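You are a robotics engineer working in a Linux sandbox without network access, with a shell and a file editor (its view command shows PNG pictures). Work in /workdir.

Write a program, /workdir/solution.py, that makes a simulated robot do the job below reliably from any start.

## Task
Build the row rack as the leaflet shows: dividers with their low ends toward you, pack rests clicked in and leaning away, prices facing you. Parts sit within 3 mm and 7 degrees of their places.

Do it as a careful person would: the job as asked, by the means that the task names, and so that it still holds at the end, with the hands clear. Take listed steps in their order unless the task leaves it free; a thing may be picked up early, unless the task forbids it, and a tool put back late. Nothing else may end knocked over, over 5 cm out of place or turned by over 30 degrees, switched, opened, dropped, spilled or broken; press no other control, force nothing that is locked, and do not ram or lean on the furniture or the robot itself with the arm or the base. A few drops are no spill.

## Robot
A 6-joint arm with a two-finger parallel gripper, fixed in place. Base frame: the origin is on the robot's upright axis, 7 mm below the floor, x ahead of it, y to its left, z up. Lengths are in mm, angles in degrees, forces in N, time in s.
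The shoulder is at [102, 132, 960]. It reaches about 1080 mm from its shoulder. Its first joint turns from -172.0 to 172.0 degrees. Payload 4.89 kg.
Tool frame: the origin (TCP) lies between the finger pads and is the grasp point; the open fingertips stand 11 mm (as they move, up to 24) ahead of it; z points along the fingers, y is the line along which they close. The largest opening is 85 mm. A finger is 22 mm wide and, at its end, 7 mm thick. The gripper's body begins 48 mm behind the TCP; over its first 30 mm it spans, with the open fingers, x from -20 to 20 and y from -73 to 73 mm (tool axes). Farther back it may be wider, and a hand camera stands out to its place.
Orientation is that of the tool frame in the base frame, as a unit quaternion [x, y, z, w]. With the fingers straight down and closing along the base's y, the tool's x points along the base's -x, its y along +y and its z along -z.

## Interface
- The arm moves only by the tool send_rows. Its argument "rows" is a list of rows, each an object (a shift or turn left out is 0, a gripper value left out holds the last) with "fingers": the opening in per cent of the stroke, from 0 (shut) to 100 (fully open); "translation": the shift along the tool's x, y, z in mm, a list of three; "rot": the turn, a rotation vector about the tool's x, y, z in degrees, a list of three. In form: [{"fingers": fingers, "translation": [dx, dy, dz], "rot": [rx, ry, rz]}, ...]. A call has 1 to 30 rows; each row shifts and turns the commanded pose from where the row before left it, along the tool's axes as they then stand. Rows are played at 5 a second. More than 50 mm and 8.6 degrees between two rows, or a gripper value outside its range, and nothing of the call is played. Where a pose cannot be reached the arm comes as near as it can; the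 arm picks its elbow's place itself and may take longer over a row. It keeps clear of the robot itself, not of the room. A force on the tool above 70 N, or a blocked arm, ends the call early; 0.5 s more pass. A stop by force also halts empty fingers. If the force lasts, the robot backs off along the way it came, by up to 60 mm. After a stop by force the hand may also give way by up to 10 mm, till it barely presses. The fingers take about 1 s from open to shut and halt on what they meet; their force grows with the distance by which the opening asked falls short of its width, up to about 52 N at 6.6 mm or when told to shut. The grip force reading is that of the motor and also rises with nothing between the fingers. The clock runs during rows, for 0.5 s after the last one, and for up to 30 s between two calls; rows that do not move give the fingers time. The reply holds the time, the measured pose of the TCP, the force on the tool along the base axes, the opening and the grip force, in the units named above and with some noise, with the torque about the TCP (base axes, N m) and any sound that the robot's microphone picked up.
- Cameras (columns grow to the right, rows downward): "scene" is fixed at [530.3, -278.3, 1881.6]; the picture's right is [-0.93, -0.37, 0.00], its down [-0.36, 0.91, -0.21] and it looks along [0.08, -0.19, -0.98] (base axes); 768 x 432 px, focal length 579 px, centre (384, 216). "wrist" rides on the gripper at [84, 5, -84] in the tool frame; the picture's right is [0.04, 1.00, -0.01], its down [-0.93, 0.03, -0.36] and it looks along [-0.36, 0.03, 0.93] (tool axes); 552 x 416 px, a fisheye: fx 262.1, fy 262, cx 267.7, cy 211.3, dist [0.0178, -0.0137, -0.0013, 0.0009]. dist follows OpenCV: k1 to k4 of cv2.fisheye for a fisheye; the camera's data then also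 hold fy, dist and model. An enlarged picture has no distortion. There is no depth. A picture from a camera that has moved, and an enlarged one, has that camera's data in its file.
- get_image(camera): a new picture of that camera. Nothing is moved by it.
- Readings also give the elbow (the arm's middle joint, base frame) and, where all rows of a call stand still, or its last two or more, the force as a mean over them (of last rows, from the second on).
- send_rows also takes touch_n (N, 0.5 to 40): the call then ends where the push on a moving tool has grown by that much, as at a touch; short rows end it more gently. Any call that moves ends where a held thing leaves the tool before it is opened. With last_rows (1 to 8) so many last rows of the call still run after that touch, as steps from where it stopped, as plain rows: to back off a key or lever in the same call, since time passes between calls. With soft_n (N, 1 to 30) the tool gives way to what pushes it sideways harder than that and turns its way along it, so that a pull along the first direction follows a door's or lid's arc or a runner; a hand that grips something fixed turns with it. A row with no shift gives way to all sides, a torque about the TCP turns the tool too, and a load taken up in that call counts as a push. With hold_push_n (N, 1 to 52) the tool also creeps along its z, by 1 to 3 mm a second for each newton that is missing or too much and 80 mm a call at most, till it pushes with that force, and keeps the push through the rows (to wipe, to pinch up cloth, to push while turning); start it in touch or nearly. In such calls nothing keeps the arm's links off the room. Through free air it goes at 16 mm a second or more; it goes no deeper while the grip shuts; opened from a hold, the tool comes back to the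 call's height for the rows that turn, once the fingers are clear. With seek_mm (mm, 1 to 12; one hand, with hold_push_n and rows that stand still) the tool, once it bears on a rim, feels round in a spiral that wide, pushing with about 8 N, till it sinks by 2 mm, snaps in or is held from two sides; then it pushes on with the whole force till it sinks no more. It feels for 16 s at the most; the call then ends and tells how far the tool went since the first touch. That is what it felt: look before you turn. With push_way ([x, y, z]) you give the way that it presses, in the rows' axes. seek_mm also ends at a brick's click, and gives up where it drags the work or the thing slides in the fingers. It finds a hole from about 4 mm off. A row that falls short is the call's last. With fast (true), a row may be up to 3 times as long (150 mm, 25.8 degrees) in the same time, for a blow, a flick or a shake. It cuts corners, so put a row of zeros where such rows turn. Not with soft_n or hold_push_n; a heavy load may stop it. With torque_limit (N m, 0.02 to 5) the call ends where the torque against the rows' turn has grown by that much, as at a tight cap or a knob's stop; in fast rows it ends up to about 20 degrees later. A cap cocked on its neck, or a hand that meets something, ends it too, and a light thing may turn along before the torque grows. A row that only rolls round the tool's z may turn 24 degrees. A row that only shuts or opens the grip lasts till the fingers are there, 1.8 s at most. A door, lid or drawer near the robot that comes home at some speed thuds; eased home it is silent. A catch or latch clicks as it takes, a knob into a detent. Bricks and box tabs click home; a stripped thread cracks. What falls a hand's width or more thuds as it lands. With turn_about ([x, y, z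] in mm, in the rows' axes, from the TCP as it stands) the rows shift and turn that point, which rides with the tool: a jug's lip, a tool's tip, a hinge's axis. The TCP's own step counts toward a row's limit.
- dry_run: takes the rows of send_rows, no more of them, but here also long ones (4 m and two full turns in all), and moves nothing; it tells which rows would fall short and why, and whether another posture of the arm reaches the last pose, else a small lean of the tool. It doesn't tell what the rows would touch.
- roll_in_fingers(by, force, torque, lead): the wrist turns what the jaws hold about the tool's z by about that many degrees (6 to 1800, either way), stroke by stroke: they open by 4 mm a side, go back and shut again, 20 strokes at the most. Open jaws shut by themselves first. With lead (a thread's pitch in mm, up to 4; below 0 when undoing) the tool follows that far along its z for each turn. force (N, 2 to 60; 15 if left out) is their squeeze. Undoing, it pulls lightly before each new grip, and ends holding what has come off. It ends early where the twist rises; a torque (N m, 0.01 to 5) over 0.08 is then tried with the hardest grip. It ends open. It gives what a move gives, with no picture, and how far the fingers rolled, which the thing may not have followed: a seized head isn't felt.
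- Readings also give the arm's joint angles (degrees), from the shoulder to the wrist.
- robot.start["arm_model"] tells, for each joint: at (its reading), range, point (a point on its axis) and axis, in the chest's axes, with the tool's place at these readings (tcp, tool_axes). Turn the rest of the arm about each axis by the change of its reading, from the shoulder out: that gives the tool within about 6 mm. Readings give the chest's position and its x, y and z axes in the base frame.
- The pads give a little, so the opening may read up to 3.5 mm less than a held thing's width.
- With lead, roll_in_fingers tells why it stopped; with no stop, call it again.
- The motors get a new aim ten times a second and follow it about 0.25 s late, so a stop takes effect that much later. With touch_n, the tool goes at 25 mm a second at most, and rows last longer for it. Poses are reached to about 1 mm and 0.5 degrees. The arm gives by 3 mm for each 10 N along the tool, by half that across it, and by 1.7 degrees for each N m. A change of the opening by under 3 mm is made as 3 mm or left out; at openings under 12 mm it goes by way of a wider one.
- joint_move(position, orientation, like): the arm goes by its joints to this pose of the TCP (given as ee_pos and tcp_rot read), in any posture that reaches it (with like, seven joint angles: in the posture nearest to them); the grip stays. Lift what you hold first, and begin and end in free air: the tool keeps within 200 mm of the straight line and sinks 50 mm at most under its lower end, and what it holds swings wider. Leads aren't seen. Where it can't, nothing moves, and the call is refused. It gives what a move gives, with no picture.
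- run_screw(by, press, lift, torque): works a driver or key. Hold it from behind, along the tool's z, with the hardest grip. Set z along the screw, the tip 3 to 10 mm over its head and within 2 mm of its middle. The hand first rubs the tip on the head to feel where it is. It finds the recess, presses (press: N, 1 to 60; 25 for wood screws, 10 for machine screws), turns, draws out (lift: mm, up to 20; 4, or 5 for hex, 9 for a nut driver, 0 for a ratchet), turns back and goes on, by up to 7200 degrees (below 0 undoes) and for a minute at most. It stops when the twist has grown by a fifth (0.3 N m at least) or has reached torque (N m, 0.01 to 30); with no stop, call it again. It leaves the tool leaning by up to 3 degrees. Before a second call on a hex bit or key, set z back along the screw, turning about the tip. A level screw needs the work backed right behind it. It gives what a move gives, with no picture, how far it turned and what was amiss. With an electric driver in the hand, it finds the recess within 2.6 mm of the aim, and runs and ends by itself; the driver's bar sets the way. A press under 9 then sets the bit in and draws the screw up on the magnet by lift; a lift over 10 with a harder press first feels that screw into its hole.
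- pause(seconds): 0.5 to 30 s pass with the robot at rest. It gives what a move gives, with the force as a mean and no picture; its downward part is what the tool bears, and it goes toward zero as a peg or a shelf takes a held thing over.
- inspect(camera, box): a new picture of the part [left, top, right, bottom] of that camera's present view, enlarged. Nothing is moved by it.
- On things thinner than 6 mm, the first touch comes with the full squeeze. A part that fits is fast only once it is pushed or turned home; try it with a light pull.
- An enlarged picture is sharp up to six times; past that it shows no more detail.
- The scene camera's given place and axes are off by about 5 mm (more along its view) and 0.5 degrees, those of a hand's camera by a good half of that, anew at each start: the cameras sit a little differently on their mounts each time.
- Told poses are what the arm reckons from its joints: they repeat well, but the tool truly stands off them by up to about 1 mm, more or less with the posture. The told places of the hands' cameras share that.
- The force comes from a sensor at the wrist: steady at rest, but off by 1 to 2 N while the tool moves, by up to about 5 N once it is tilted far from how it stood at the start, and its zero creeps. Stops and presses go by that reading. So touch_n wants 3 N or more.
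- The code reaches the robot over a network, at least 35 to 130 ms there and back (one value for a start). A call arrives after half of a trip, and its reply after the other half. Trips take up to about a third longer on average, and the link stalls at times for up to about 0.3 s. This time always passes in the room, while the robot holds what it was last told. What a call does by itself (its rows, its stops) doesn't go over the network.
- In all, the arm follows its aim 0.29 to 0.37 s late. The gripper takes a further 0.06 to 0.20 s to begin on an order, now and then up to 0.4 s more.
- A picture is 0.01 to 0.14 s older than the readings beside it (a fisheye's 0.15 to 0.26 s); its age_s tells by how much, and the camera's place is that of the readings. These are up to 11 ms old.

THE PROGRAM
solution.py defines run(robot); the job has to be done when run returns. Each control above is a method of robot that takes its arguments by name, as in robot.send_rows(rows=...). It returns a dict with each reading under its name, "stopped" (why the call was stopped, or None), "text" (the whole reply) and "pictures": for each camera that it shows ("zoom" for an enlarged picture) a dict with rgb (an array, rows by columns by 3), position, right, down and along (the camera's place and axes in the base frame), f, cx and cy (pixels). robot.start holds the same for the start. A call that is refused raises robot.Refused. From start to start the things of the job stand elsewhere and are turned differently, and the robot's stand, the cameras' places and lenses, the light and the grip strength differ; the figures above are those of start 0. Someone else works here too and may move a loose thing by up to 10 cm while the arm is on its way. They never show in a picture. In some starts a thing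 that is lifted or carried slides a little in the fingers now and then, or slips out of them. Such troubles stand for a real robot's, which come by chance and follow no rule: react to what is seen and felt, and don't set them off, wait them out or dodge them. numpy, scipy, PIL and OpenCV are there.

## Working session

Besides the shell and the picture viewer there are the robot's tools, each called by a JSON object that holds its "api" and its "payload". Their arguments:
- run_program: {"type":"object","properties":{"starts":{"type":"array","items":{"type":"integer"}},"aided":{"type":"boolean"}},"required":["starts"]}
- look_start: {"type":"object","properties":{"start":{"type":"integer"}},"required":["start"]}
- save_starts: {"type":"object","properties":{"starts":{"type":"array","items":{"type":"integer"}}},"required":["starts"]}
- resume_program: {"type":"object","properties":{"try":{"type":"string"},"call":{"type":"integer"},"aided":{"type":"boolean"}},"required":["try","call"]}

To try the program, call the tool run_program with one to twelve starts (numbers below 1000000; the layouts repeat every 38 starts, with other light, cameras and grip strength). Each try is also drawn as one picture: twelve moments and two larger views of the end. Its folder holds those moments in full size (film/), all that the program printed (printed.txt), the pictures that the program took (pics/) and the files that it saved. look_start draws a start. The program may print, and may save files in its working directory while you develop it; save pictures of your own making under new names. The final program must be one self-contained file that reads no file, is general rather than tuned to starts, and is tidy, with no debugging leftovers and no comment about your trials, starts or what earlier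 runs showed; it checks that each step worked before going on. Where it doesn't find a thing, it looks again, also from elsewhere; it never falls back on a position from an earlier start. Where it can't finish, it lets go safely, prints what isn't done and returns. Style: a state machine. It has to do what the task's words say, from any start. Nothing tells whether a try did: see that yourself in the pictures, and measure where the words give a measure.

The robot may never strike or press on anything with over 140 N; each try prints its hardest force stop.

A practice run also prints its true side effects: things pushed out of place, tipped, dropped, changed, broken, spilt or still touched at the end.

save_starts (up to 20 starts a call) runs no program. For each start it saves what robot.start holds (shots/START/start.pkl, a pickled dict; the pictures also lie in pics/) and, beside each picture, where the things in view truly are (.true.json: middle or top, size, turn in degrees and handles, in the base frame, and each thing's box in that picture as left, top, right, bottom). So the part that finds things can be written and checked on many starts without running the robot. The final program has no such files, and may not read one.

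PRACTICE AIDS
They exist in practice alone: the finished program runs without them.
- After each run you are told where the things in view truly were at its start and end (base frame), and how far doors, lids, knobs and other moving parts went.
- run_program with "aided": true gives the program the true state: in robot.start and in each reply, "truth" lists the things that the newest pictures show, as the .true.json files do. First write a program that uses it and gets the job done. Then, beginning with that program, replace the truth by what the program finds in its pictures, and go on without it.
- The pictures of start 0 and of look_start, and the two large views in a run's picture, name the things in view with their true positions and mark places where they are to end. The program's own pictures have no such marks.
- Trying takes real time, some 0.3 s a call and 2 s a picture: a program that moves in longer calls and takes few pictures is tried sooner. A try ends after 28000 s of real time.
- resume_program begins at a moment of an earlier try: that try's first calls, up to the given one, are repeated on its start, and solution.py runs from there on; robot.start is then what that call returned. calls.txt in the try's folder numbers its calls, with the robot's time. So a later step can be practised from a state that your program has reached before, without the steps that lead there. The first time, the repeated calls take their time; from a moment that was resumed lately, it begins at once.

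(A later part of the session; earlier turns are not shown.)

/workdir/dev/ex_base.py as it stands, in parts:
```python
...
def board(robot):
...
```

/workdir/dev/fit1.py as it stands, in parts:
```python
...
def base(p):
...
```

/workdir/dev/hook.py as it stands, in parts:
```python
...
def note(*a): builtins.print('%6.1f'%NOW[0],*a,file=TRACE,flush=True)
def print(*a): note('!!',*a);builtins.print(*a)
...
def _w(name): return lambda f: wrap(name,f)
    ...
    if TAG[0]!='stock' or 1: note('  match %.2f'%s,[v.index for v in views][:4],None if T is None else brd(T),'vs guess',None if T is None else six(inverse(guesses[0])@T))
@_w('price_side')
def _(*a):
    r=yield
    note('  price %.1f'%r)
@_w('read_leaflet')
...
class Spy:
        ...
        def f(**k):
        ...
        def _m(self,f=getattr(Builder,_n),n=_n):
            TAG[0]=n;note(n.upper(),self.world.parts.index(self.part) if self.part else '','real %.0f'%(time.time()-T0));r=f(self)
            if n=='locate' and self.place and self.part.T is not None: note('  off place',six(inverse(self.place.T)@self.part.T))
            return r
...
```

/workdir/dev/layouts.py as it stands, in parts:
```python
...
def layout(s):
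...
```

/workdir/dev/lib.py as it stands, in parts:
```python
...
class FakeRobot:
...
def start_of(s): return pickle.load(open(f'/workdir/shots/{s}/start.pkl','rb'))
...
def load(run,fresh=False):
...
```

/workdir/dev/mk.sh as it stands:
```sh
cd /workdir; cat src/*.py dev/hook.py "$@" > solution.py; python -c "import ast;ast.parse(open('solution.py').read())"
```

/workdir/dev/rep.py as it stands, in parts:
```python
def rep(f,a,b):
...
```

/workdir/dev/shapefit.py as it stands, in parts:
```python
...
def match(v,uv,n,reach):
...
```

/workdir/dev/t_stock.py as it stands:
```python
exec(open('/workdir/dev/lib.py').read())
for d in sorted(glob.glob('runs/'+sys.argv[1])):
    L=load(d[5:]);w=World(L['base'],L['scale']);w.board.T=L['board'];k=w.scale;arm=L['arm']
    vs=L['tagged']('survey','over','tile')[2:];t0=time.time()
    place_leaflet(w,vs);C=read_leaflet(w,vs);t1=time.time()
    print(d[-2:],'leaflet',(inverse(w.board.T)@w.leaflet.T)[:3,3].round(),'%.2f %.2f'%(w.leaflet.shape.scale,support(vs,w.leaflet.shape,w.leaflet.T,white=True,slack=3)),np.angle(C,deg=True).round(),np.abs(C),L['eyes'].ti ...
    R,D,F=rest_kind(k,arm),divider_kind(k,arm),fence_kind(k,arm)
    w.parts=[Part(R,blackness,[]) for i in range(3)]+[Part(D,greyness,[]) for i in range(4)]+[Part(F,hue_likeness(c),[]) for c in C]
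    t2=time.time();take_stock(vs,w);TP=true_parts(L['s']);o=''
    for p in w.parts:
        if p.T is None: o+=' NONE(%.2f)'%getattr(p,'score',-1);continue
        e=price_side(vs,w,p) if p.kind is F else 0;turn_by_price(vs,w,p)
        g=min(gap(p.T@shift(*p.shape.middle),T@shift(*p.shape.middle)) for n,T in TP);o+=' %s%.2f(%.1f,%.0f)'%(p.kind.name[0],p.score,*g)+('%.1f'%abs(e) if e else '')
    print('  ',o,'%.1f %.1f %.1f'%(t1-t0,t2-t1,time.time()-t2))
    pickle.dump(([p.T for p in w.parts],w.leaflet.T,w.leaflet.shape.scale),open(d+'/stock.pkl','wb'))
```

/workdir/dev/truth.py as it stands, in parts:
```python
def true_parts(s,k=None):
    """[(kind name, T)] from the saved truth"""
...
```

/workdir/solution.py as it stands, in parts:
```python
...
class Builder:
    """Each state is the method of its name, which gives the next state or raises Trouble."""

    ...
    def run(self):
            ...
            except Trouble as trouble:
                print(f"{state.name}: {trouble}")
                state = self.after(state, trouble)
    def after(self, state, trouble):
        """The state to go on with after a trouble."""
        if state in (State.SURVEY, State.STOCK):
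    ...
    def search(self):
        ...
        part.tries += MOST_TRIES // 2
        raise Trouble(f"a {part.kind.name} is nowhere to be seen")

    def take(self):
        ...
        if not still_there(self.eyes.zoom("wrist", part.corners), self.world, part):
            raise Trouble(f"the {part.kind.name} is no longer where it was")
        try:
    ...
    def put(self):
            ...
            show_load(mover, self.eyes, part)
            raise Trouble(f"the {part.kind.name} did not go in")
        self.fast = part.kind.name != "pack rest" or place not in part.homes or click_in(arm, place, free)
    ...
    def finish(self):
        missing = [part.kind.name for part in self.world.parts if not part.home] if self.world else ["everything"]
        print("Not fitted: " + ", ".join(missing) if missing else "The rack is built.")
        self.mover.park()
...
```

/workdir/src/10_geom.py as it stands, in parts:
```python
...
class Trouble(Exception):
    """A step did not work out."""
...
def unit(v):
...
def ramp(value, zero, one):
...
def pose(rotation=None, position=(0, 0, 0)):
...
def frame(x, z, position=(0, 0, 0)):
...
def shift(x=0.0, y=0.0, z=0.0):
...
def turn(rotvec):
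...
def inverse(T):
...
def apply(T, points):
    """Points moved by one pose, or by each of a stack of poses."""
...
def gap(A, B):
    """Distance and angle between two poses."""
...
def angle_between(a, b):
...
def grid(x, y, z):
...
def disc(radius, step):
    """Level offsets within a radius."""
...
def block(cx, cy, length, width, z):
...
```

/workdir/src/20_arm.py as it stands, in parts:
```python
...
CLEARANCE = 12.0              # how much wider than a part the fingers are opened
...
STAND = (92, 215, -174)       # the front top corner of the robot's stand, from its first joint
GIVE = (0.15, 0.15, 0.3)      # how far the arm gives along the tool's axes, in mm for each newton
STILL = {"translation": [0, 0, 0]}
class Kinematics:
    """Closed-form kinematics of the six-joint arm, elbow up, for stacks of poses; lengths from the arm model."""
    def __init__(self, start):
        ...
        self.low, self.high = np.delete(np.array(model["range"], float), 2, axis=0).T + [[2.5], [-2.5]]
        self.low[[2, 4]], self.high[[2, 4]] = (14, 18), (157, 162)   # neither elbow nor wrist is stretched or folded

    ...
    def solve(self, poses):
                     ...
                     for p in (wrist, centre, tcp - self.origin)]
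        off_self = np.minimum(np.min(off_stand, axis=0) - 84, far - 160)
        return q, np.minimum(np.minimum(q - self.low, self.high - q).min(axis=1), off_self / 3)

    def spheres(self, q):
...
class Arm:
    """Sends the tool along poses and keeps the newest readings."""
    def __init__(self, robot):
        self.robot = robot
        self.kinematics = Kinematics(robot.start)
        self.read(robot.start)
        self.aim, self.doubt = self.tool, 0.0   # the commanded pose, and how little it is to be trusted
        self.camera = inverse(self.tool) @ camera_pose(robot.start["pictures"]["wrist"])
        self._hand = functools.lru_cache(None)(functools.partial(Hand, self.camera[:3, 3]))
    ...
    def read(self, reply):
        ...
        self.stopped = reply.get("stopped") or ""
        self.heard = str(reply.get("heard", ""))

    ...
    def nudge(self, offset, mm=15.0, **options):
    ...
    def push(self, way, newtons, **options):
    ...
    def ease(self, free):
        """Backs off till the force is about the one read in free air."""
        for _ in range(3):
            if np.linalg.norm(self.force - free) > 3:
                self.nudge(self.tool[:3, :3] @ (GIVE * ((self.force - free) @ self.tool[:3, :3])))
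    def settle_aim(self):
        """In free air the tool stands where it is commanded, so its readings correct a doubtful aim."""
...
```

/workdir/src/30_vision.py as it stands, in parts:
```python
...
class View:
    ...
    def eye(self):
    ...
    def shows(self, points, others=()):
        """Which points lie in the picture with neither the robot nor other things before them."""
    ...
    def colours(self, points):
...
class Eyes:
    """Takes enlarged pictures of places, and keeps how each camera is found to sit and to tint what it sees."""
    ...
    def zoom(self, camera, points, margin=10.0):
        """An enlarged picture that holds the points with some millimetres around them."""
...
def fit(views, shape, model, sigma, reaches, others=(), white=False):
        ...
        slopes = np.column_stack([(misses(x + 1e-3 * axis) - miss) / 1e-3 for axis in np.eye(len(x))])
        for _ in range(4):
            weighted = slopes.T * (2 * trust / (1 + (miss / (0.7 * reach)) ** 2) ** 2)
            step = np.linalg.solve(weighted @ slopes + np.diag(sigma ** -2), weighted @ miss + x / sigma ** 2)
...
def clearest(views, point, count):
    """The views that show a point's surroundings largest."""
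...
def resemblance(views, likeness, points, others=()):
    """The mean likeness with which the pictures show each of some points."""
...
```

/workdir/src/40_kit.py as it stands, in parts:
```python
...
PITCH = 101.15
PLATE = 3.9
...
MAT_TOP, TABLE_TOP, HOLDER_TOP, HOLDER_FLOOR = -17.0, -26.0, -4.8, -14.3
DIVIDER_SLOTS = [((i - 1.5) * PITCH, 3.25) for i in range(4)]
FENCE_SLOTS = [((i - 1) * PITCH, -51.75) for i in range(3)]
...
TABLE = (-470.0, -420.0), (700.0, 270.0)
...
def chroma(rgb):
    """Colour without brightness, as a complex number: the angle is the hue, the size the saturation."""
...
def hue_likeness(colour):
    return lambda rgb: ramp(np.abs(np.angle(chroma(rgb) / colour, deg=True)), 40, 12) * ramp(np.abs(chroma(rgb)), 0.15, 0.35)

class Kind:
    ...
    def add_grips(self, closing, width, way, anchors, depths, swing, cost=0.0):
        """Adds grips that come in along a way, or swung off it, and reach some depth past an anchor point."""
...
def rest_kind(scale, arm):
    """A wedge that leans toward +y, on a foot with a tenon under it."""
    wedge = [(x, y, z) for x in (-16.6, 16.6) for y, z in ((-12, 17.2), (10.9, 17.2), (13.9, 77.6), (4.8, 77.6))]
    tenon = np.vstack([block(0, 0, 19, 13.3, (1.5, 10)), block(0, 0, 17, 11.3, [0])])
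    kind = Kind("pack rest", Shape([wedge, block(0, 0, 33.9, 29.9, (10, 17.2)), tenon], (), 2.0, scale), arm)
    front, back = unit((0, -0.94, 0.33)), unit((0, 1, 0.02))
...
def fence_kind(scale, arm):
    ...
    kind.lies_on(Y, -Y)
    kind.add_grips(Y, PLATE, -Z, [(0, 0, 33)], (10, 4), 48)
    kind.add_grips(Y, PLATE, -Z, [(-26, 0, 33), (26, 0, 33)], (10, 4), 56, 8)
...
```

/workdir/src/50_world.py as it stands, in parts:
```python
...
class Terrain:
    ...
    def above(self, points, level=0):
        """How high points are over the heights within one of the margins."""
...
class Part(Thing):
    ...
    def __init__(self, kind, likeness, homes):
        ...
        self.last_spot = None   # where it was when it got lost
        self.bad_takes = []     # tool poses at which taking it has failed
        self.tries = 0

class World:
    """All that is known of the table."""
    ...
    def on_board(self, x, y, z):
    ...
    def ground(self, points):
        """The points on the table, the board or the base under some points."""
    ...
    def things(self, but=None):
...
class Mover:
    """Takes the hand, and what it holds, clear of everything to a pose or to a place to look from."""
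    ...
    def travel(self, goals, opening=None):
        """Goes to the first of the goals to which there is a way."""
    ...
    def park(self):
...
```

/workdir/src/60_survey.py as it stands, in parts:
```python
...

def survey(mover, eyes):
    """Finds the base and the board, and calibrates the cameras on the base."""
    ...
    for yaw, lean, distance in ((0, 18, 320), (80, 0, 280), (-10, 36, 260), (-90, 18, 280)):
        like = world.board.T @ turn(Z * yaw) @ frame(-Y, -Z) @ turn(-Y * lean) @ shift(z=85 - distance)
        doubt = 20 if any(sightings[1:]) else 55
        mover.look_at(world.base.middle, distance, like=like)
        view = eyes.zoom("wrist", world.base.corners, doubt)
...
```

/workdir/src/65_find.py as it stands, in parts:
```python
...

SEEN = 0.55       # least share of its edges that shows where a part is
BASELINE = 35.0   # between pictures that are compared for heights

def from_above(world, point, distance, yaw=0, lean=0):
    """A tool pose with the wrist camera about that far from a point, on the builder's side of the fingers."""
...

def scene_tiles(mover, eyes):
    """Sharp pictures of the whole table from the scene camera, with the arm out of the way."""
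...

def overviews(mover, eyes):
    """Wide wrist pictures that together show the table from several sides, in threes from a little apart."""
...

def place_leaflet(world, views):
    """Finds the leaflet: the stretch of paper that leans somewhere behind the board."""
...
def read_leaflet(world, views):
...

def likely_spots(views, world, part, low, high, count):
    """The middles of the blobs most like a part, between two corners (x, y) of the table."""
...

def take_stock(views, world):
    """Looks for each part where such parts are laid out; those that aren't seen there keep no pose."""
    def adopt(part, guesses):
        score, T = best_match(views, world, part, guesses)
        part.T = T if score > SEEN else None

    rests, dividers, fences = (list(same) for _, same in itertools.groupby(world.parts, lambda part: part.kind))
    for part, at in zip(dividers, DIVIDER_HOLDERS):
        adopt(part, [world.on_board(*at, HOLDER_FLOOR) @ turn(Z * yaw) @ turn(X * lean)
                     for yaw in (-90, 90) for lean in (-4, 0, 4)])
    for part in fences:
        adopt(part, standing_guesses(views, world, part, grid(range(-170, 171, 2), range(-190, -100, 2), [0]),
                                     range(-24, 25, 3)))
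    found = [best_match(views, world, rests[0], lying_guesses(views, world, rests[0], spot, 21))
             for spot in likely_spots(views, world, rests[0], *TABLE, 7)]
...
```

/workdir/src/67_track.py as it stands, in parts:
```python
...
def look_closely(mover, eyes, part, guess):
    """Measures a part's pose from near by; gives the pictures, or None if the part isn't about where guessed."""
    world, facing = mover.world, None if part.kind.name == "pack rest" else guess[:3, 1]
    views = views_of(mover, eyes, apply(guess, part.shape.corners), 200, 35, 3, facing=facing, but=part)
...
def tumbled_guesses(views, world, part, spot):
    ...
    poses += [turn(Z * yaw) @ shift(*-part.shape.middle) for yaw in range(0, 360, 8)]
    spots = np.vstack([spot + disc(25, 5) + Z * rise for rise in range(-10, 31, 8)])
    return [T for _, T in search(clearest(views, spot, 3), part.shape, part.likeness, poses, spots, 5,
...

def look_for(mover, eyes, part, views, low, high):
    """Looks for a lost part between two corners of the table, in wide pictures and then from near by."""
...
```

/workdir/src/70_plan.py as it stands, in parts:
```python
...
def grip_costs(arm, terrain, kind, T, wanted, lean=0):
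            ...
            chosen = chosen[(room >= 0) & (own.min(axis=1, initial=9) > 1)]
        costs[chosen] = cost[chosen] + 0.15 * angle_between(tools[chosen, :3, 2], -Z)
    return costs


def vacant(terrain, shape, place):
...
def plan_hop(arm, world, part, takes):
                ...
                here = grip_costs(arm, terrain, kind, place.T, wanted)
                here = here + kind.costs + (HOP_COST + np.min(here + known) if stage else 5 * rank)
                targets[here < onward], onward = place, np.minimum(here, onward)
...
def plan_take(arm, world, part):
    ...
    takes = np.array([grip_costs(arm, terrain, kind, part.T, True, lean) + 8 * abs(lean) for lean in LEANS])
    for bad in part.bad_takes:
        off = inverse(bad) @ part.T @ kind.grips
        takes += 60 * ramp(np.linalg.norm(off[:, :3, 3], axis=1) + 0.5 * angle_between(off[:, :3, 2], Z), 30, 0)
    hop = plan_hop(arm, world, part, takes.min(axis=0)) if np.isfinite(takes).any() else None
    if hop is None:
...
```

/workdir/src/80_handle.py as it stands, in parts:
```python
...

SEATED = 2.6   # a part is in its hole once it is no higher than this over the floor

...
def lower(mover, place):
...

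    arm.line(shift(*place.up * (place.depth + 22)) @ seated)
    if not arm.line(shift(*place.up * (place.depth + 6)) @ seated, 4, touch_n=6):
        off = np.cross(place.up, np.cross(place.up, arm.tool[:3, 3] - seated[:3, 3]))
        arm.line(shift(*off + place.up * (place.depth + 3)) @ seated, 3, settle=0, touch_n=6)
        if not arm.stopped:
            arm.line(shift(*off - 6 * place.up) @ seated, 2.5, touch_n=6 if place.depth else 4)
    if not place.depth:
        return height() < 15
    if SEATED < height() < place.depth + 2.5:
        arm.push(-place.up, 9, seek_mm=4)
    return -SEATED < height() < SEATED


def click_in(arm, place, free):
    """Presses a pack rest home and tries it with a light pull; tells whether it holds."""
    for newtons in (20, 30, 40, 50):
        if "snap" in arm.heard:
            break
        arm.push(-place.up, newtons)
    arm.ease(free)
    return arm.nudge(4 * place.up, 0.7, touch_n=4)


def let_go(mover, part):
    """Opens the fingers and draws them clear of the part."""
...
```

```bash
cd /workdir && python - <<'E'
exec(open('/workdir/dev/rep.py').read())
rep('20','''        off_self = np.minimum(np.min(off_stand, axis=0) - 84, far - 160)
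        return q, np.minimum(np.minimum(q - self.low, self.high - q).min(axis=1), off_self / 3)
''','''        off_forearm = np.maximum(225 - q[:, 3], 138 - q[:, 4])
        spares = [*(q - self.low).T, *(self.high - q).T, (np.min(off_stand, axis=0) - 88) / 3, (far - 160) / 3, off_forearm]
        return q, np.min(spares, axis=0)
''')
rep('20','''self.low[[2, 4]], self.high[[2, 4]] = (14, 18), (157, 162)   # neither elbow nor wrist is stretched or folded''','''self.low[::2], self.high[::2] = (-102, 14, 18), (102, 157, 162)   # facing ahead, neither stretched nor folded''')
rep('20','GIVE = (0.15, 0.15, 0.3) ','GIVE = (0.2, 0.2, 0.45)  ')
rep('20','''        self.camera = inverse''','''        self.bad_poses = []                     # where the hand has failed to take or to put a part
        self.camera = inverse''')
rep('20','''        self.kinematics = Kinematics(robot.start)
''','''        self.kinematics = Kinematics(robot.start)
        self.heard = ""
''')
rep('20','''self.heard = str(reply.get("heard", ""))''','''self.heard += str(reply.get("heard", ""))''')
rep('20','''        for _ in range(3):
            if np.linalg.norm(self.force - free) > 3:''','''        for _ in range(4):
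            if np.linalg.norm(self.force - free) > 2.5:''')
rep('40','''for x in (-16.6, 16.6) for y, z in ((-12, 17.2), (10.9, 17.2), (13.9, 77.6), (4.8, 77.6))]''','''for x in (-16.75, 16.75) for y, z in ((-11.8, 17.6), (11.8, 17.6), (14.8, 78.3), (6.9, 78.3))]''')
rep('40','''(1.5, 10)), block(0, 0, 17, 11.3, [0])])''','''(1.9, 10)), block(0, 0, 17, 11.3, [0.4])])''')
rep('40','''block(0, 0, 33.9, 29.9, (10, 17.2))''','''block(0, 0, 33.6, 29.8, (10, 17.6))''')
rep('40','''    kind.add_grips(Y, PLATE, -Z, [(0, 0, 33)], (10, 4), 48)''','''    kind.turned_over = np.eye(4)   # its outline doesn't tell its faces apart
    kind.add_grips(Y, PLATE, -Z, [(0, 0, 33)], (10, 4), 48)''')
rep('40','deg=True)), 40, 12)','deg=True)), 48, 18)')
rep('40','[((i - 1.5) * PITCH, 3.25) for','[((i - 1.5) * PITCH, 3.25) for')
rep('50','''        self.bad_takes = []     # tool poses at which taking it has failed
''','''        self.clicked = False    # whether a pack rest has been pressed home where it now is
        self.price_seen = 0.0   # how much evidence there is that a fence stands this way round
''')
rep('70','''        costs[chosen] = cost[chosen] + 0.15 * angle_between(tools[chosen, :3, 2], -Z)
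''','''        costs[chosen] = cost[chosen] + 0.15 * angle_between(tools[chosen, :3, 2], -Z)
    for off in (inverse(bad) @ tools for bad in arm.bad_poses):
        costs += 40 * ramp(np.linalg.norm(off[:, :3, 3], axis=1) + 0.5 * angle_between(off[:, :3, 2], Z), 30, 0)
''')
rep('70','''    for bad in part.bad_takes:
        off = inverse(bad) @ part.T @ kind.grips
        takes += 60 * ramp(np.linalg.norm(off[:, :3, 3], axis=1) + 0.5 * angle_between(off[:, :3, 2], Z), 30, 0)
''','')
rep('70','''(HOP_COST + np.min(here + known) if stage else 5 * rank)''','''(HOP_COST + np.min(here + known) if stage else 5 * rank)''')
# ---- finding
s=open('src/65_find.py').read()
a=s.index('def likely_spots');b=s.index('def take_stock')
s=s[:a]+'''def likely_spots(views, world, part, points, count):
    """The middles of those clusters of raised points that are coloured most like a part."""
    points = points[np.unique(np.round(points / 4), axis=0, return_index=True)[1]]
    weights, spots = 0.05 + resemblance(views, part.likeness, points, world.things(part)), []
    near = KDTree(points).query_ball_point(points, part.shape.radius)
    while len(spots) < count and weights.any():
        cluster = max(near, key=lambda members: weights[members].sum())
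        spots.append(np.average(points[cluster], axis=0, weights=weights[cluster]))
        weights[cluster] = 0
    return spots


def lying_guesses(views, world, part, spots, rises):
    """The likeliest poses of a part that lies about some spots, on the ground there or raised off it."""
    offsets = (world.ground(spots) + np.outer(rises, Z)[:, None]).reshape(-1, 3)
    lying = [turn(Z * yaw) @ T for yaw in range(0, 360, 8) for T in part.kind.lying]
    return [T for _, T in search(views, part.shape, part.likeness, lying, offsets, 3, world.things(part), 8)]


def turn_by_price(views, world, part):
    """Settles which way round a fence stands: its price label is white, its other face is coloured."""
    label = apply(part.T, world.scale * grid(range(-30, 31, 4), [0], range(20, 33, 3)))
    for view in views:
        shown, facing = view.shows(label, world.things(part)), unit(part.middle - view.eye) @ part.T[:3, 1]
        plain = ramp(np.abs(chroma(view.colours(label[shown] - np.sign(facing) * PLATE / 2 * part.T[:3, 1]))), 0.17, 0.3)
        part.price_seen += np.sign(facing) * ramp(abs(facing), 0.15, 0.35) * np.sum(1 - 2 * plain) / len(label)
    if part.price_seen < 0:
        part.T, part.price_seen = part.T @ turn(Z * 180), -part.price_seen


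'''+s[b:]
a=s.index('    found = [best_match(views, world, rests[0]')
s=s[:a]+'''    spots = likely_spots(views, world, rests[0], unexplained(world, world.clutter), 6)
    found = [best_match(views, world, rests[0], lying_guesses(clearest(views, spot, 5), world, rests[0],
                                                              spot + disc(30, 3), (-4, 0, 4, 9, 14))) for spot in spots]
    for part in rests:
        adopt(part, [T for score, T in found if score > SEEN])
    world.clutter = unexplained(world, world.clutter)
'''
s=s.replace('SEEN = 0.55       #','SEEN = 0.5        #')
open('src/65_find.py','w').write(s)
rep('67','''    part.T = T
    if not turn_by_price(views, world, part):
        raise Trouble("it can't be seen which face of the fence has the price")
    world.clutter = unexplained(world, world.clutter)
    return views
''','''    part.T = T
    world.clutter = unexplained(world, world.clutter)
    if part.kind.name == "fence":
        turn_by_price(views, world, part)
        if part.price_seen < 0.7:
            raise Trouble("it can't be seen which face of the fence has the price")
    return views
''')
s=open('src/67_track.py').read()
s=s[:s.index('def look_for')]+'''def look_for(mover, eyes, part, triples, area):
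    """Looks for a lost part in wide pictures of an area, and checks the likeliest finds from near by."""
    world, views = mover.world, [triple[0] for triple in triples]
    raised = unexplained(world, np.vstack([relief(world, *triple) for triple in triples]))
    guesses = [[T] for T in lying_guesses(views, world, part, area, [0])]
    guesses += [tumbled_guesses(views, world, part, spot) for spot in likely_spots(views, world, part, raised, 3)]
    found = sorted((best_match(views, world, part, some) for some in guesses), key=lambda match: -match[0])
    return any(score > 0.7 * SEEN and look_closely(mover, eyes, part, T) for score, T in found[:3])
'''
s=s.replace('range(-10, 31, 8)','range(-24, 9, 8)').replace('spot + disc(25, 5)','spot + disc(30, 5)')
open('src/67_track.py','w').write(s)
s=open('src/65_find.py').read()
a=s.index('def overviews');b=s.index('def place_leaflet')
s=s[:a]+'''def triple_of(mover, eyes, spot):
    """Three wide wrist pictures round a spot, from the present pose and from a little aside in two ways."""
    here, triple = mover.arm.aim, [eyes.zoom("wrist", spot + disc(300, 100))]
    for aside in BASELINE * mover.world.board.T[:3, :2].T:
        mover.travel([shift(*aside) @ here, shift(*-aside) @ here])
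        triple.append(eyes.zoom("wrist", spot + disc(300, 100)))
    return triple


def overviews(mover, eyes, yaw):
    """Triples of pictures that together show the whole table."""
    world, triples = mover.world, []
    for x, y in ((-150, -240), (-240, 0), (20, 20), (260, 40), (470, 0), (440, -220), (170, -240)):
        spot = world.on_board(x, y, MAT_TOP)[:3, 3]
        mover.look_at(spot, 330, like=from_above(world, spot, 330, yaw))
        triples.append(triple_of(mover, eyes, spot))
    return triples


'''+s[b:]
a=s.index('def from_above');b=s.index('def scene_tiles');fa=s[a:b];s=s[:a]+s[b:]
open('src/65_find.py','w').write(s)
rep('60','def survey(',fa.replace('yaw=0, lean=0','yaw, lean=0')+'def survey(')
rep('60','''        like = world.board.T @ turn(Z * yaw) @ frame(-Y, -Z) @ turn(-Y * lean) @ shift(z=85 - distance)
''','')
rep('60','''distance, like=like)''','''distance, like=from_above(world, world.base.middle, distance, first_yaw + yaw, lean))''')
rep('60','''def survey(mover, eyes):''','''def survey(mover, eyes, first_yaw):''')
# ---- handling
s=open('src/80_handle.py').read()
a=s.index('    arm.line(shift(*place.up * (place.depth + 22))');b=s.index('def let_go')
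s=s[:a]+'''    arm.line(shift(*place.up * (place.depth + 22)) @ seated)
    if not arm.line(shift(*place.up * (place.depth + 5)) @ seated, 4, settle=0, touch_n=6):
        arm.line(shift(*-6 * place.up) @ seated, 2.5, touch_n=6 if place.depth else 4)
    if not place.depth:
        return height() < 15
    if SEATED < height() < place.depth + 2.5:
        arm.push(-place.up, 9, seek_mm=3)
    return -SEATED < height() < SEATED


def click_in(arm, place, free):
    """Presses a pack rest till it snaps in; tells whether it did, by the sound or else by a light pull."""
    for newtons in (20, 30, 40, 50):
        if "snap" not in arm.heard:
            arm.push(-place.up, newtons)
    arm.ease(free)
    if "snap" in arm.heard or arm.nudge(5 * place.up, 0.7, touch_n=5):
        return True
    arm.nudge(-7 * place.up, 2, touch_n=6)
    return False


'''+s[b:]
s=s.replace('SEATED = 2.6 ','SEATED = 3.2 ')
s+='''

def set_aside(mover, part):
    """Puts the held part down on a free spot of the table, as it is."""
    arm, world, terrain = mover.arm, mover.world, mover.world.terrain()
    spots = [world.on_board(x, -260, TABLE_TOP)[:3, 3] for x in (100, 0, 200, -100, 300)]
    spots.sort(key=lambda spot: terrain.above(spot + disc(70, 5)).min() < -3)
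    mover.travel([pose(arm.aim[:3, :3], spot + 110 * Z) for spot in spots])
    arm.nudge(-110 * Z, 4, touch_n=4)
    let_go(mover, part)
'''
open('src/80_handle.py','w').write(s)
E
cat > src/90_job.py <<'E'


# --------------------------------------------------------------------------- the job, as a state machine

MOST_ROUNDS = 3          # of looking for the kit, and of checking the finished rack
MOST_TRIES = 20          # takes and mishaps after which a part is given up
TOLERANCE = (2.2, 4.5)   # how far off its home, in mm and degrees, a part may be seen


class State(enum.Enum):
    SURVEY = enum.auto()     # find the base and the board, calibrate the cameras
    STOCK = enum.auto()      # read the leaflet, find the parts, map what else stands about
    CHOOSE = enum.auto()     # name the next part
    LOCATE = enum.auto()     # measure where it is, and whether that is a home of its
    SEARCH = enum.auto()     # look for it if it isn't where it was
    TAKE = enum.auto()       # plan a hop and lift the part
    PUT = enum.auto()        # set it into its home, or down on its way there
    RETHINK = enum.auto()    # after a failed put: measure the grip anew and choose a place anew
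    INSPECT = enum.auto()    # check the whole rack
    FINISH = enum.auto()     # tell what isn't done, empty the hand and draw it back
    DONE = enum.auto()


def sits_in(part, T, home):
    return np.all(np.less(gap(T @ shift(*part.shape.middle), home.T @ shift(*part.shape.middle)), TOLERANCE))


class Builder:
    """Each state is the method of its name, which gives the next state or raises Trouble."""

    def __init__(self, robot):
        self.arm = Arm(robot)
        self.eyes = Eyes(robot, self.arm)
        self.mover = Mover(self.arm, self.eyes)
        self.world = self.part = self.grip = self.place = None
        self.views, self.failed_looks, self.inspections = [], 0, 0

    def run(self):
        state = State.SURVEY
        while state is not State.DONE:
            try:
                state = getattr(self, state.name.lower())()
            except Trouble as trouble:
                print(f"{state.name}: {trouble}")
                state = self.after(state, trouble)

    def after(self, state, trouble):
        """The state to go on with after a trouble."""
        if state in (State.SURVEY, State.STOCK):
            self.failed_looks += 1
            return State.SURVEY if self.failed_looks < MOST_ROUNDS else State.FINISH
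        if state in (State.INSPECT, State.FINISH):
            return State(state.value + 1)
        self.part.tries += 1
        if isinstance(trouble, Dropped):
            self.part.T, self.part.last_spot, self.mover.load = None, self.arm.tool[:3, 3], None
        if self.mover.load:
            return State.RETHINK if self.part.tries < MOST_TRIES else State.FINISH
        return State.CHOOSE

    def survey(self):
        self.mover.park()
        self.world, self.views = survey(self.mover, self.eyes, 25 * self.failed_looks)
        return State.STOCK

    def stock(self):
        world, triples = self.world, overviews(self.mover, self.eyes, 25 * self.failed_looks)
        views = [*self.views[1:], *(triple[0] for triple in triples), *scene_tiles(self.mover, self.eyes)]
        place_leaflet(world, views)
        world.parts = kit_parts(world, self.arm, read_leaflet(world, views))
        world.clutter = unexplained(world, np.vstack([relief(world, *triple) for triple in triples]))
        take_stock(views, world)
        return State.CHOOSE

    def choose(self):
        self.part = next((part for part in self.world.parts if not part.home and part.tries < MOST_TRIES), None)
        if self.part:
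            return State.LOCATE
        return State.INSPECT if self.inspections < MOST_ROUNDS else State.FINISH

    def locate(self):
        part, world = self.part, self.world
        views = part.T is not None and look_closely(self.mover, self.eyes, part, part.T)
        if not views:
            return State.SEARCH
        home = min(part.homes, key=lambda place: gap(place.T, part.T)[0])
        if gap(home.T, part.T)[0] < 15 and track_host(views, self.mover, world.base, 12):
            if sits_in(part, part.T, home) and (part.clicked or part.kind.name != "pack rest"):
                part.home = home
                return State.CHOOSE
        return State.TAKE

    def search(self):
        part, world, mover, eyes = self.part, self.world, self.mover, self.eyes
        if part.T is not None:
            part.last_spot = part.middle
        part.T, part.price_seen = None, 0.0
        if part.last_spot is not None:
            spot, triples = world.ground(part.last_spot[None])[0], []
            for _ in range(3):
                mover.look_at(spot, 300, [triple[0] for triple in triples])
                triples.append(triple_of(mover, eyes, spot))
            if look_for(mover, eyes, part, triples, spot + disc(170, 3)):
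                return State.TAKE
        table = apply(world.board.T, grid(*(np.arange(low, high, 3) for low, high in zip(*TABLE)), [0]))
        if look_for(mover, eyes, part, overviews(mover, eyes, 5 * part.tries), table):
            return State.TAKE
        part.tries += MOST_TRIES // 2
        raise Trouble(f"a {part.kind.name} is nowhere to be seen")

    def take(self):
        part = self.part
        tool, self.grip, self.place = plan_take(self.arm, self.world, part)
        self.mover.travel([shift(*HOVER * way_out(tool)) @ tool], part.kind.widths[self.grip] + CLEARANCE)
        if not still_there(self.eyes.zoom("wrist", part.corners), self.world, part):
            raise Trouble(f"the {part.kind.name} is no longer where it was")
        try:
            take(self.mover, part, tool, self.grip)
        except Trouble:
            if not self.mover.load:
                self.arm.bad_poses.append(tool)
                let_go(self.mover, part)
            raise
        part.tries, part.clicked = part.tries + 1, False
        return State.PUT

    def put(self):
        arm, mover, part, place = self.arm, self.mover, self.part, self.place
        bring_over(mover, self.eyes, part, place)
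        free, arm.heard = arm.force, ""
        if not lower(mover, place):
            arm.nudge(HOVER * place.up, 10)
            arm.settle_aim()
            raise Trouble(f"the {part.kind.name} did not go in")
        part.clicked = part.kind.name == "pack rest" and place in part.homes and click_in(arm, place, free)
        arm.ease(free)
        let_go(mover, part)
        return State.CHOOSE

    def rethink(self):
        part = self.part
        self.arm.bad_poses.append(self.place.T @ part.kind.grips[self.grip])
        show_load(self.mover, self.eyes, part)
        hop = plan_hop(self.arm, self.world, part, np.where(np.arange(len(part.kind.grips)) == self.grip, 0, np.inf))
        if hop is None:
            set_aside(self.mover, part)
            return State.CHOOSE
        self.place = hop[1]
        return State.PUT

    def inspect(self):
        world, self.inspections = self.world, self.inspections + 1
        views = views_of(self.mover, self.eyes, world.base.corners, 330, 50, 3)
        if not track_host(views, self.mover, world.base, 12):
            find_hosts(self.mover, self.eyes)
        fitted = [part for part in world.parts if part.home]
        for part in fitted:
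            score, T = best_match(views, world, part, [part.T])
            if score < SEEN or not sits_in(part, T, part.home):
                part.home = None
        return State.FINISH if all(part.home for part in fitted) else State.CHOOSE

    def finish(self):
        parts = self.world.parts if self.world else []
        missing = [part.kind.name for part in parts if not part.home] if parts else ["any part"]
        print("Not fitted: " + ", ".join(missing) if missing else "The rack is built.")
        if self.mover.load:
            set_aside(self.mover, self.part)
        self.mover.park()
        return State.DONE


def run(robot):
    Builder(robot).run()
E
python - <<'E'
exec(open('/workdir/dev/rep.py').read())
rep('dev/hook.py','''@_w('price_side')
def _(*a):
    r=yield
    note('  price %.1f'%r)''','''@_w('turn_by_price')
def _(v,w,p):
    r=yield
    note('  price %.1f'%p.price_seen)''')
rep('dev/hook.py',"if n=='locate' and self.place and self.part.T is not None:","if n=='locate' and self.place and self.part.T is not None and gap(self.place.T,self.part.T)[0]<30:")
open('/workdir/dev/t_stock.py','w').write('''exec(open('/workdir/dev/lib.py').read())
_bm=best_match
def best_match(v,w,p,g):
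    r=_bm(v,w,p,g);p.score=r[0];S.append(r[0]);return r
for d in sorted(glob.glob('runs/'+sys.argv[1])):
    L=load(d[5:]);w=World(L['base'],L['scale']);w.board.T=L['board'];k=w.scale;arm=L['arm'];S=[]
    if L['tagged']('stock'):
        st=L['tagged']('stock');tr=[st[i:i+3] for i in range(0,21,3)];vs=L['tagged']('survey')[2::2]+st[0:21:3]+st[21:];w.base.T,w.board.T=L['log'][st[0].index]['world'][:2]
    else:
        vs=L['tagged']('survey','over','tile')[2:];st=L['tagged']('over','side');tr=[st[i:i+3] for i in range(0,21,3)]
    t0=time.time();place_leaflet(w,vs);w.parts=kit_parts(w,arm,read_leaflet(w,vs));w.clutter=unexplained(w,np.vstack([relief(w,*t) for t in tr]))
    take_stock(vs,w);TP=true_parts(L['s']);o=''
    for p in w.parts:
        if p.T is None: o+=' NONE(%.2f)'%getattr(p,'score',-1);continue
        if p.kind.name=='fence': turn_by_price(vs,w,p)
        g=min(gap(p.T@shift(*p.shape.middle),T@shift(*p.shape.middle)) for n,T in TP)
        if p.kind.name!='divider' or g[0]>3: o+=' %s%.2f(%.1f,%.0f)'%(p.kind.name[0],p.score,*g)+('%.1f'%p.price_seen if p.price_seen else '')
    print(d[-2:],np.array(S[7:-3]),o,'%.0fs'%(time.time()-t0))
    pickle.dump(([p.T for p in w.parts],w.leaflet.T,w.leaflet.shape.scale),open(d+'/stock.pkl','wb'))
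''')
s=open('/workdir/dev/t_plan.py').read()
open('/workdir/dev/t_plan.py','w').write('''exec(open('/workdir/dev/lib.py').read())
for s in eval(sys.argv[1]):
    if s==24: continue
    arm=Arm(FakeRobot(start_of(s)));TB,k,t=layout(s);TB=TB@shift(z=-1);w=World(TB,k);w.clutter=np.zeros((0,3))
    w.leaflet.T=w.on_board(0,0,-500);w.parts=kit_parts(w,arm,[1,1j,-1]);TP=true_parts(s)
    for n in ('rest','divider','fence'):
        for p,T in zip([p for p in w.parts if p.kind.name.endswith(n)],[T for m,T in TP if m==n]): p.T=T
    line='%d %s'%(s,apply(inverse(TB),arm.kinematics.origin)[:2].round())
    for p in w.parts:
        if p.T is None: continue
        txt=' '+p.kind.name[0]
        try:
            for hops in range(1,6):
                tool,g,pl=plan_take(arm,w,p);lean=gap(tool,p.T@p.kind.grips[g])[1];c=grip_costs(arm,w.terrain(p),p.kind,p.T,True)[g];c2=grip_costs(arm,w.terrain(p),p.kind,pl.T,True)[g]
                txt+='>%.0f/%.0f/%.0f'%(c,p.kind.costs[g],c2)+('L%.0f'%lean if lean>1 else '');p.T=pl.T
                if pl in p.homes: p.home=pl;break
        except Trouble as e: txt+=' FAIL';p.T=None;hops=9
        if hops>1: line+=txt
    print(line,flush=True)
''')
E
(python dev/t_stock.py '023_start380[02]*' > /tmp/a.txt & python dev/t_stock.py '023_start380[13]*' > /tmp/b.txt; wait); cat /tmp/a.txt /tmp/b.txt; (python dev/t_plan.py "range(0,19)" > /tmp/p1.txt & python dev/t_plan.py "range(19,38)" > /tmp/p2.txt; wait); cat /tmp/p1.txt /tmp/p2.txt
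```

```text
00 [0.78 0.88 0.75 0.44 0.   0.01]  p0.88(1.7,1) p0.78(3.5,1) p0.75(1.6,1) f0.94(0.7,0)6.7 f0.94(0.7,0)7.0 f0.66(10.9,4)4.4 31s
02 [0.83 0.77 0.34 0.64 0.   0.52]  p0.83(1.3,3) p0.77(2.5,3) p0.70(3.3,2) f0.91(0.8,1)7.1 f0.96(0.6,1)6.4 f0.93(1.3,1)5.0 31s
09 [0.62 0.59 0.74 0.11 0.   0.  ]  p0.74(2.9,1) p0.62(1.6,3) p0.57(1.3,0) f0.95(1.5,0)4.3 f0.89(0.8,1)3.7 f0.78(2.8,2)2.5 26s
23 [0.83 0.8  0.27 0.75 0.47 0.08]  p0.83(0.9,2) p0.80(1.1,1) p0.75(2.9,1) f0.95(1.3,0)5.8 f0.96(1.4,1)5.0 f0.92(0.1,1)4.8 24s
11 [0.8  0.31 0.75 0.   0.   0.42]  p0.80(1.9,0) p0.75(1.2,1) NONE(0.00) f0.94(1.1,1)7.3 f0.95(1.3,0)6.0 f0.93(1.0,1)5.8 34s
19 [0.75 0.77 0.77 0.28 0.   0.  ]  p0.77(1.8,1) p0.77(0.7,2) p0.75(1.4,1) f0.95(0.6,0)5.2 f0.93(0.5,1)5.1 f0.85(0.9,1)3.5 27s
30 [0.84 0.75 0.77 0.12 0.36 0.07]  p0.80(1.0,1) p0.77(1.2,2) p0.75(0.8,16) f0.86(1.2,0)4.6 f0.83(1.6,1)4.6 f0.79(0.9,0)4.5 27s
35 [0.81 0.75 0.68 0.   0.   0.  ]  p0.81(0.2,1) p0.76(0.6,1) p0.75(1.6,1) f0.97(0.5,0)6.6 f0.92(0.8,0)5.4 f0.89(0.6,0)7.7 28s
Still running in the background as job /tmp/bash_jobs.1000/6ba3215cfbae (pid 5429).
```

```bash
cd /workdir && cat /tmp/p1.txt /tmp/p2.txt; cat /tmp/bash_jobs.1000/6ba3215cfbae/stderr
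```

```text
0 [ 158. -818.] p>6/1/6>7/16/9>0/0/0 p>2/2/4>7/16/9>0/0/0 p>0/1/0>7/16/9>0/0/0
1 [ 189. -635.] p>1/8/1>10/18/30>0/0/0 p>0/1/1>10/18/30>0/0/0
2 [ 289. -747.] p>3/2/1>8/20/8>0/1/0 p>0/1/0>8/20/8>0/1/11 p>8/20/8>32/1/2
3 [ 184. -705.] p>1/1/2>10/16/7>0/0/0 p>31/36/21>0/0/0 p>14/12/8>10/16/7>0/0/0
4 [ 207. -629.] p>0/2/1>10/20/33>0/0/0 p>1/18/1>10/20/33>0/0/0 p>6/8/0>10/20/33>0/0/0
5 [  36. -681.] p>0/1/0>10/22/26>0/0/0 p>0/3/0>10/22/26>0/0/0 p>6/3/0>10/22/26>0/0/0
6 [  64. -782.] p>5/45/9>0/1/0 p>6/17/9>0/1/0 p>0/1/0>7/17/9>0/1/0
7 [ 136. -695.] p>13/16/21>0/0/0 p>8/45/16>0/0/0 p>8/45/16>0/0/0 f FAIL
8 [ 186. -656.] p>0/4/0>10/21/9>0/0/0 p>0/4/0>10/21/9>0/0/0 p>8/18/20>0/0/0
9 [ 295. -795.] p>5/9/5>7/13/9>1/0/1 p>10/16/8>0/0/13 p>26/13/9>30/0/1
10 [  54. -729.] p>0/8/0>10/19/28>0/0/0 p>0/5/0>10/19/28>0/0/0 p>1/5/0>10/19/28>0/0/0
11 [  34. -810.] p>2/10/2>7/15/9>0/0/0 p>19/2/7>7/15/9>0/0/0 p>0/2/0>7/15/9>0/0/0
12 [  17. -780.] p>2/4/1>7/13/9>0/0/0 p>inf/13/9L7>0/0/0 p>7/26/9>0/0/0
13 [  98. -655.] p>0/2/0>8/14/9>0/0/0 p>14/14/9>0/0/0 p>10/40/6>0/0/0
14 [ 174. -623.] p FAIL p FAIL p FAIL
15 [ 245. -618.] p FAIL p FAIL
16 [  73. -786.] p>12/17/9>0/0/0 p>inf/29/9L7>0/0/0 p>0/3/1>7/16/9>0/0/0
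17 [  60. -623.] p>0/8/0>10/17/31 p>27/19/5>10/17/7>0/0/0
18 [ 129. -736.] p>12/19/8>0/0/0 p>8/41/8>0/0/0 p>12/45/23>0/0/0
19 [  48. -654.] p>0/8/0>8/19/8>0/0/0 p>8/19/8>0/0/0
20 [ 185. -823.] p>4/1/4>7/13/9>0/0/0 p>7/6/1>7/13/9>0/0/0 p>8/16/8>0/0/0
21 [  43. -791.] p>10/19/8>0/0/0 p>4/16/9>0/0/0 p>7/37/9>0/0/0
22 [ 157. -689.] p>0/2/1>10/21/7>0/0/0 p>inf/45/28L7>0/0/0 p>0/3/1>10/21/7>0/0/0
23 [ 295. -655.] p>2/7/2>10/22/7>0/0/2 p>0/1/0>10/22/7>0/0/0 p>10/1/6>26/1/1
25 [ 193. -702.] p>6/13/6>10/20/7>0/0/0 p>13/32/35>0/0/0 p>40/20/7>0/0/0
26 [  49. -804.] p>4/1/5>7/15/9>0/0/0 p>0/15/0>7/15/9>0/0/0 p>inf/28/9L7>0/0/0
27 [ 214. -630.] p>0/9/0>10/20/33>0/0/0 p>0/9/0>10/20/33>0/0/0 p>10/26/34>0/0/0
28 [ 208. -624.] p>0/2/0>8/18/14>0/0/0 p>8/22/2>8/18/14>0/0/0 p>2/14/2>8/18/14>0/0/0
29 [   8. -671.] p>8/45/8>0/0/0 p>14/18/10>0/0/0
30 [ 226. -643.] p>0/22/0>10/17/25>0/0/0 p>inf/45/4L7>10/17/25>0/0/0 p>0/3/0>10/17/25>0/0/0
31 [ 195. -616.] p FAIL p FAIL p FAIL
32 [ 165. -672.] p>0/6/0>10/22/7>0/0/0 p>10/28/7>0/0/0 p>0/1/0>10/22/7>0/0/0
33 [ 147. -770.] p>4/2/4>8/19/8>0/0/0 p>0/8/0>8/19/8>0/0/0 p>8/19/8>0/0/0
34 [  15. -668.] p>0/1/0>8/16/8>0/0/0 p>0/5/0>8/16/8>0/0/0 p>inf/17/8L7>0/0/0
35 [ 121. -694.] p>0/2/1>8/19/8>0/0/0 p>8/16/29>0/0/0 p>8/45/8>0/0/0
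36 [ 178. -729.] p>2/2/4>10/22/7>0/0/0 p>1/1/0>10/22/7>0/0/0 p>inf/22/7L7>0/0/0
37 [ 152. -752.] p>3/2/4>8/19/8>0/0/0 p>0/10/0>8/19/8>0/0/0 p>15/28/7>0/0/0
```

```bash
cd /workdir && grep -A9 "#284" runs/024_start38000/trace.txt | cut -c1-150; grep -A4 "still True 97" runs/024_start38000/trace.txt | cut -c1-150;  grep -A7 "#315" runs/024_start38000/trace.txt | cut -c1-150; grep -A6 "#207" runs/024_start38000/trace.txt | cut -c1-150;grep -B3 -A6 "snap" runs/024_start42/trace.txt | cut -c1-150
```

```text
 581.2      #284 5 {'hold_push_n': 9, 'seek_mm': 4} [-0.7  1.9  1.8] F [-1.7 -0.6  6.4] o 34.0 stopped in row 5: it sank and bears again, 
 581.2   lower True [-0.3  1.6  1.8 -0.3 -0.3  0.2]
 582.9      #285 5 {'hold_push_n': 20} [-0.5  2.4  1.6] F [-3.1  1.1 15.3] o 34.0  
 584.6      #286 5 {'hold_push_n': 30} [-0.6  2.6  1.1] F [-4.7  3.  27.5] o 34.0  
 586.3      #287 5 {'hold_push_n': 40} [-0.4  2.1  0.3] F [-8.2  4.8 37.9] o 34.0  snap
 587.6      #288 3  [-0.3  2.   0.4] F [-2.4  0.2 17.7] o 34.0  
 588.9      #289 3  [-0.3  2.   0.4] F [-0.6 -1.5  9.8] o 34.0  
 590.2      #290 3  [-0.4  2.1  0.4] F [ 0.3 -2.4  4.5] o 34.0  
 592.5      #291 8 {'touch_n': 4} [-0.3  1.7  0.4] F [ 0.9 -2.7 -2.4] o 34.0  
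 592.5   click False
 610.5   still True 97 0.93
 613.9      #304 13 {'touch_n': 6} [-0.3  0.8  0.3] F [-1.  -0.8 -0.6] o 45.2  
 615.4      #305 1  [-0.2  0.8  0.5] F [-1.1 -0.8 -0.5] o 34.0  
 617.2      #306 4 {'touch_n': 15} [-0.3  0.8 18.2] F [-1.5  0.1 -2. ] o 34.0  pop
 617.2   took [0.8 0.  0.5 0.  0.1 0. ]
 629.1      #315 5 {'hold_push_n': 30} [0.2 1.2 1.1] F [-2.5  0.4 26.4] o 34.0  snap
 630.4      #316 3  [0.2 1.2 1.1] F [-1.  -1.9 11.8] o 34.0  
 631.7      #317 3  [0.2 1.2 1.1] F [-0.4 -2.6  7.2] o 34.0  
 633.0      #318 3  [0.2 1.2 1.1] F [ 0.2 -3.3  2.1] o 34.0  
 635.2      #319 8 {'touch_n': 4} [0.1 0.8 1.1] F [-2.4 -0.6 -4.8] o 34.0 stopped in row 8: the force on the tool ch 
 635.2   click True
 636.5      #320 3  [0.1 0.8 1.1] F [-2.3 -0.3  0.6] o 34.0  
 637.8      #321 1  [ 0.   0.7 -0.1] F [-0.7 -0.7 -0.6] o 46.8  
 417.2      #207 5 {'hold_push_n': 30} [-1.6 -0.1  0.8] F [-0.9 16.4 27.8] o 34.0  snap
 418.5      #208 3  [-1.6 -0.2  0.8] F [ 0.7  8.2 13.5] o 34.0  
 419.8      #209 3  [-1.6 -0.1  0.8] F [2.7 4.2 6.5] o 34.0  
 421.1      #210 3  [-1.6 -0.1  0.8] F [0.8 1.8 3. ] o 34.0  
 423.1      #211 8 {'touch_n': 4} [-1.6 -0.2  0.8] F [-0.9  1.2  0. ] o 34.0 stopped in row 7: the force on the tool ch 
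 423.1   click True
 424.6      #212 1  [-1.6 -0.2  0.8] F [-0.4 -0.8 -0.8] o 46.8  
 258.6      #143 10 {'touch_n': 6} [-0.   0.7  1.4] F [ 0.3 -0.1  1.5] o 33.9 stopped in row 7: the force on the tool ch 
 258.6   lower True [ 0.1  0.7  1.4  0.  -0.2 -0.3]
 260.3      #144 5 {'hold_push_n': 20} [0.2 1.1 1. ] F [-2.3  0.7 16.3] o 33.9  
 262.0      #145 5 {'hold_push_n': 30} [ 0.3  1.5 -0.2] F [-1.6  1.1 27.1] o 34.6  snap
 263.3      #146 3  [ 0.3  1.5 -0.1] F [ 2.1  0.6 10.8] o 34.6  
 264.6      #147 3  [ 0.2  1.5 -0.1] F [ 1.8 -1.5  4.5] o 34.6  
 265.9      #148 3  [ 0.2  1.4 -0.1] F [ 2.3 -1.9  2.2] o 34.6  
 267.6      #149 8 {'touch_n': 4} [ 0.4  0.4 -0.3] F [-0.7  0.  -0.3] o 34.6 stopped in row 6: the force on the tool ch 
 267.6   click True
 268.7      #150 1  [ 0.4  0.4 -0.3] F [-0.3 -0.1 -0.2] o 46.7  
```

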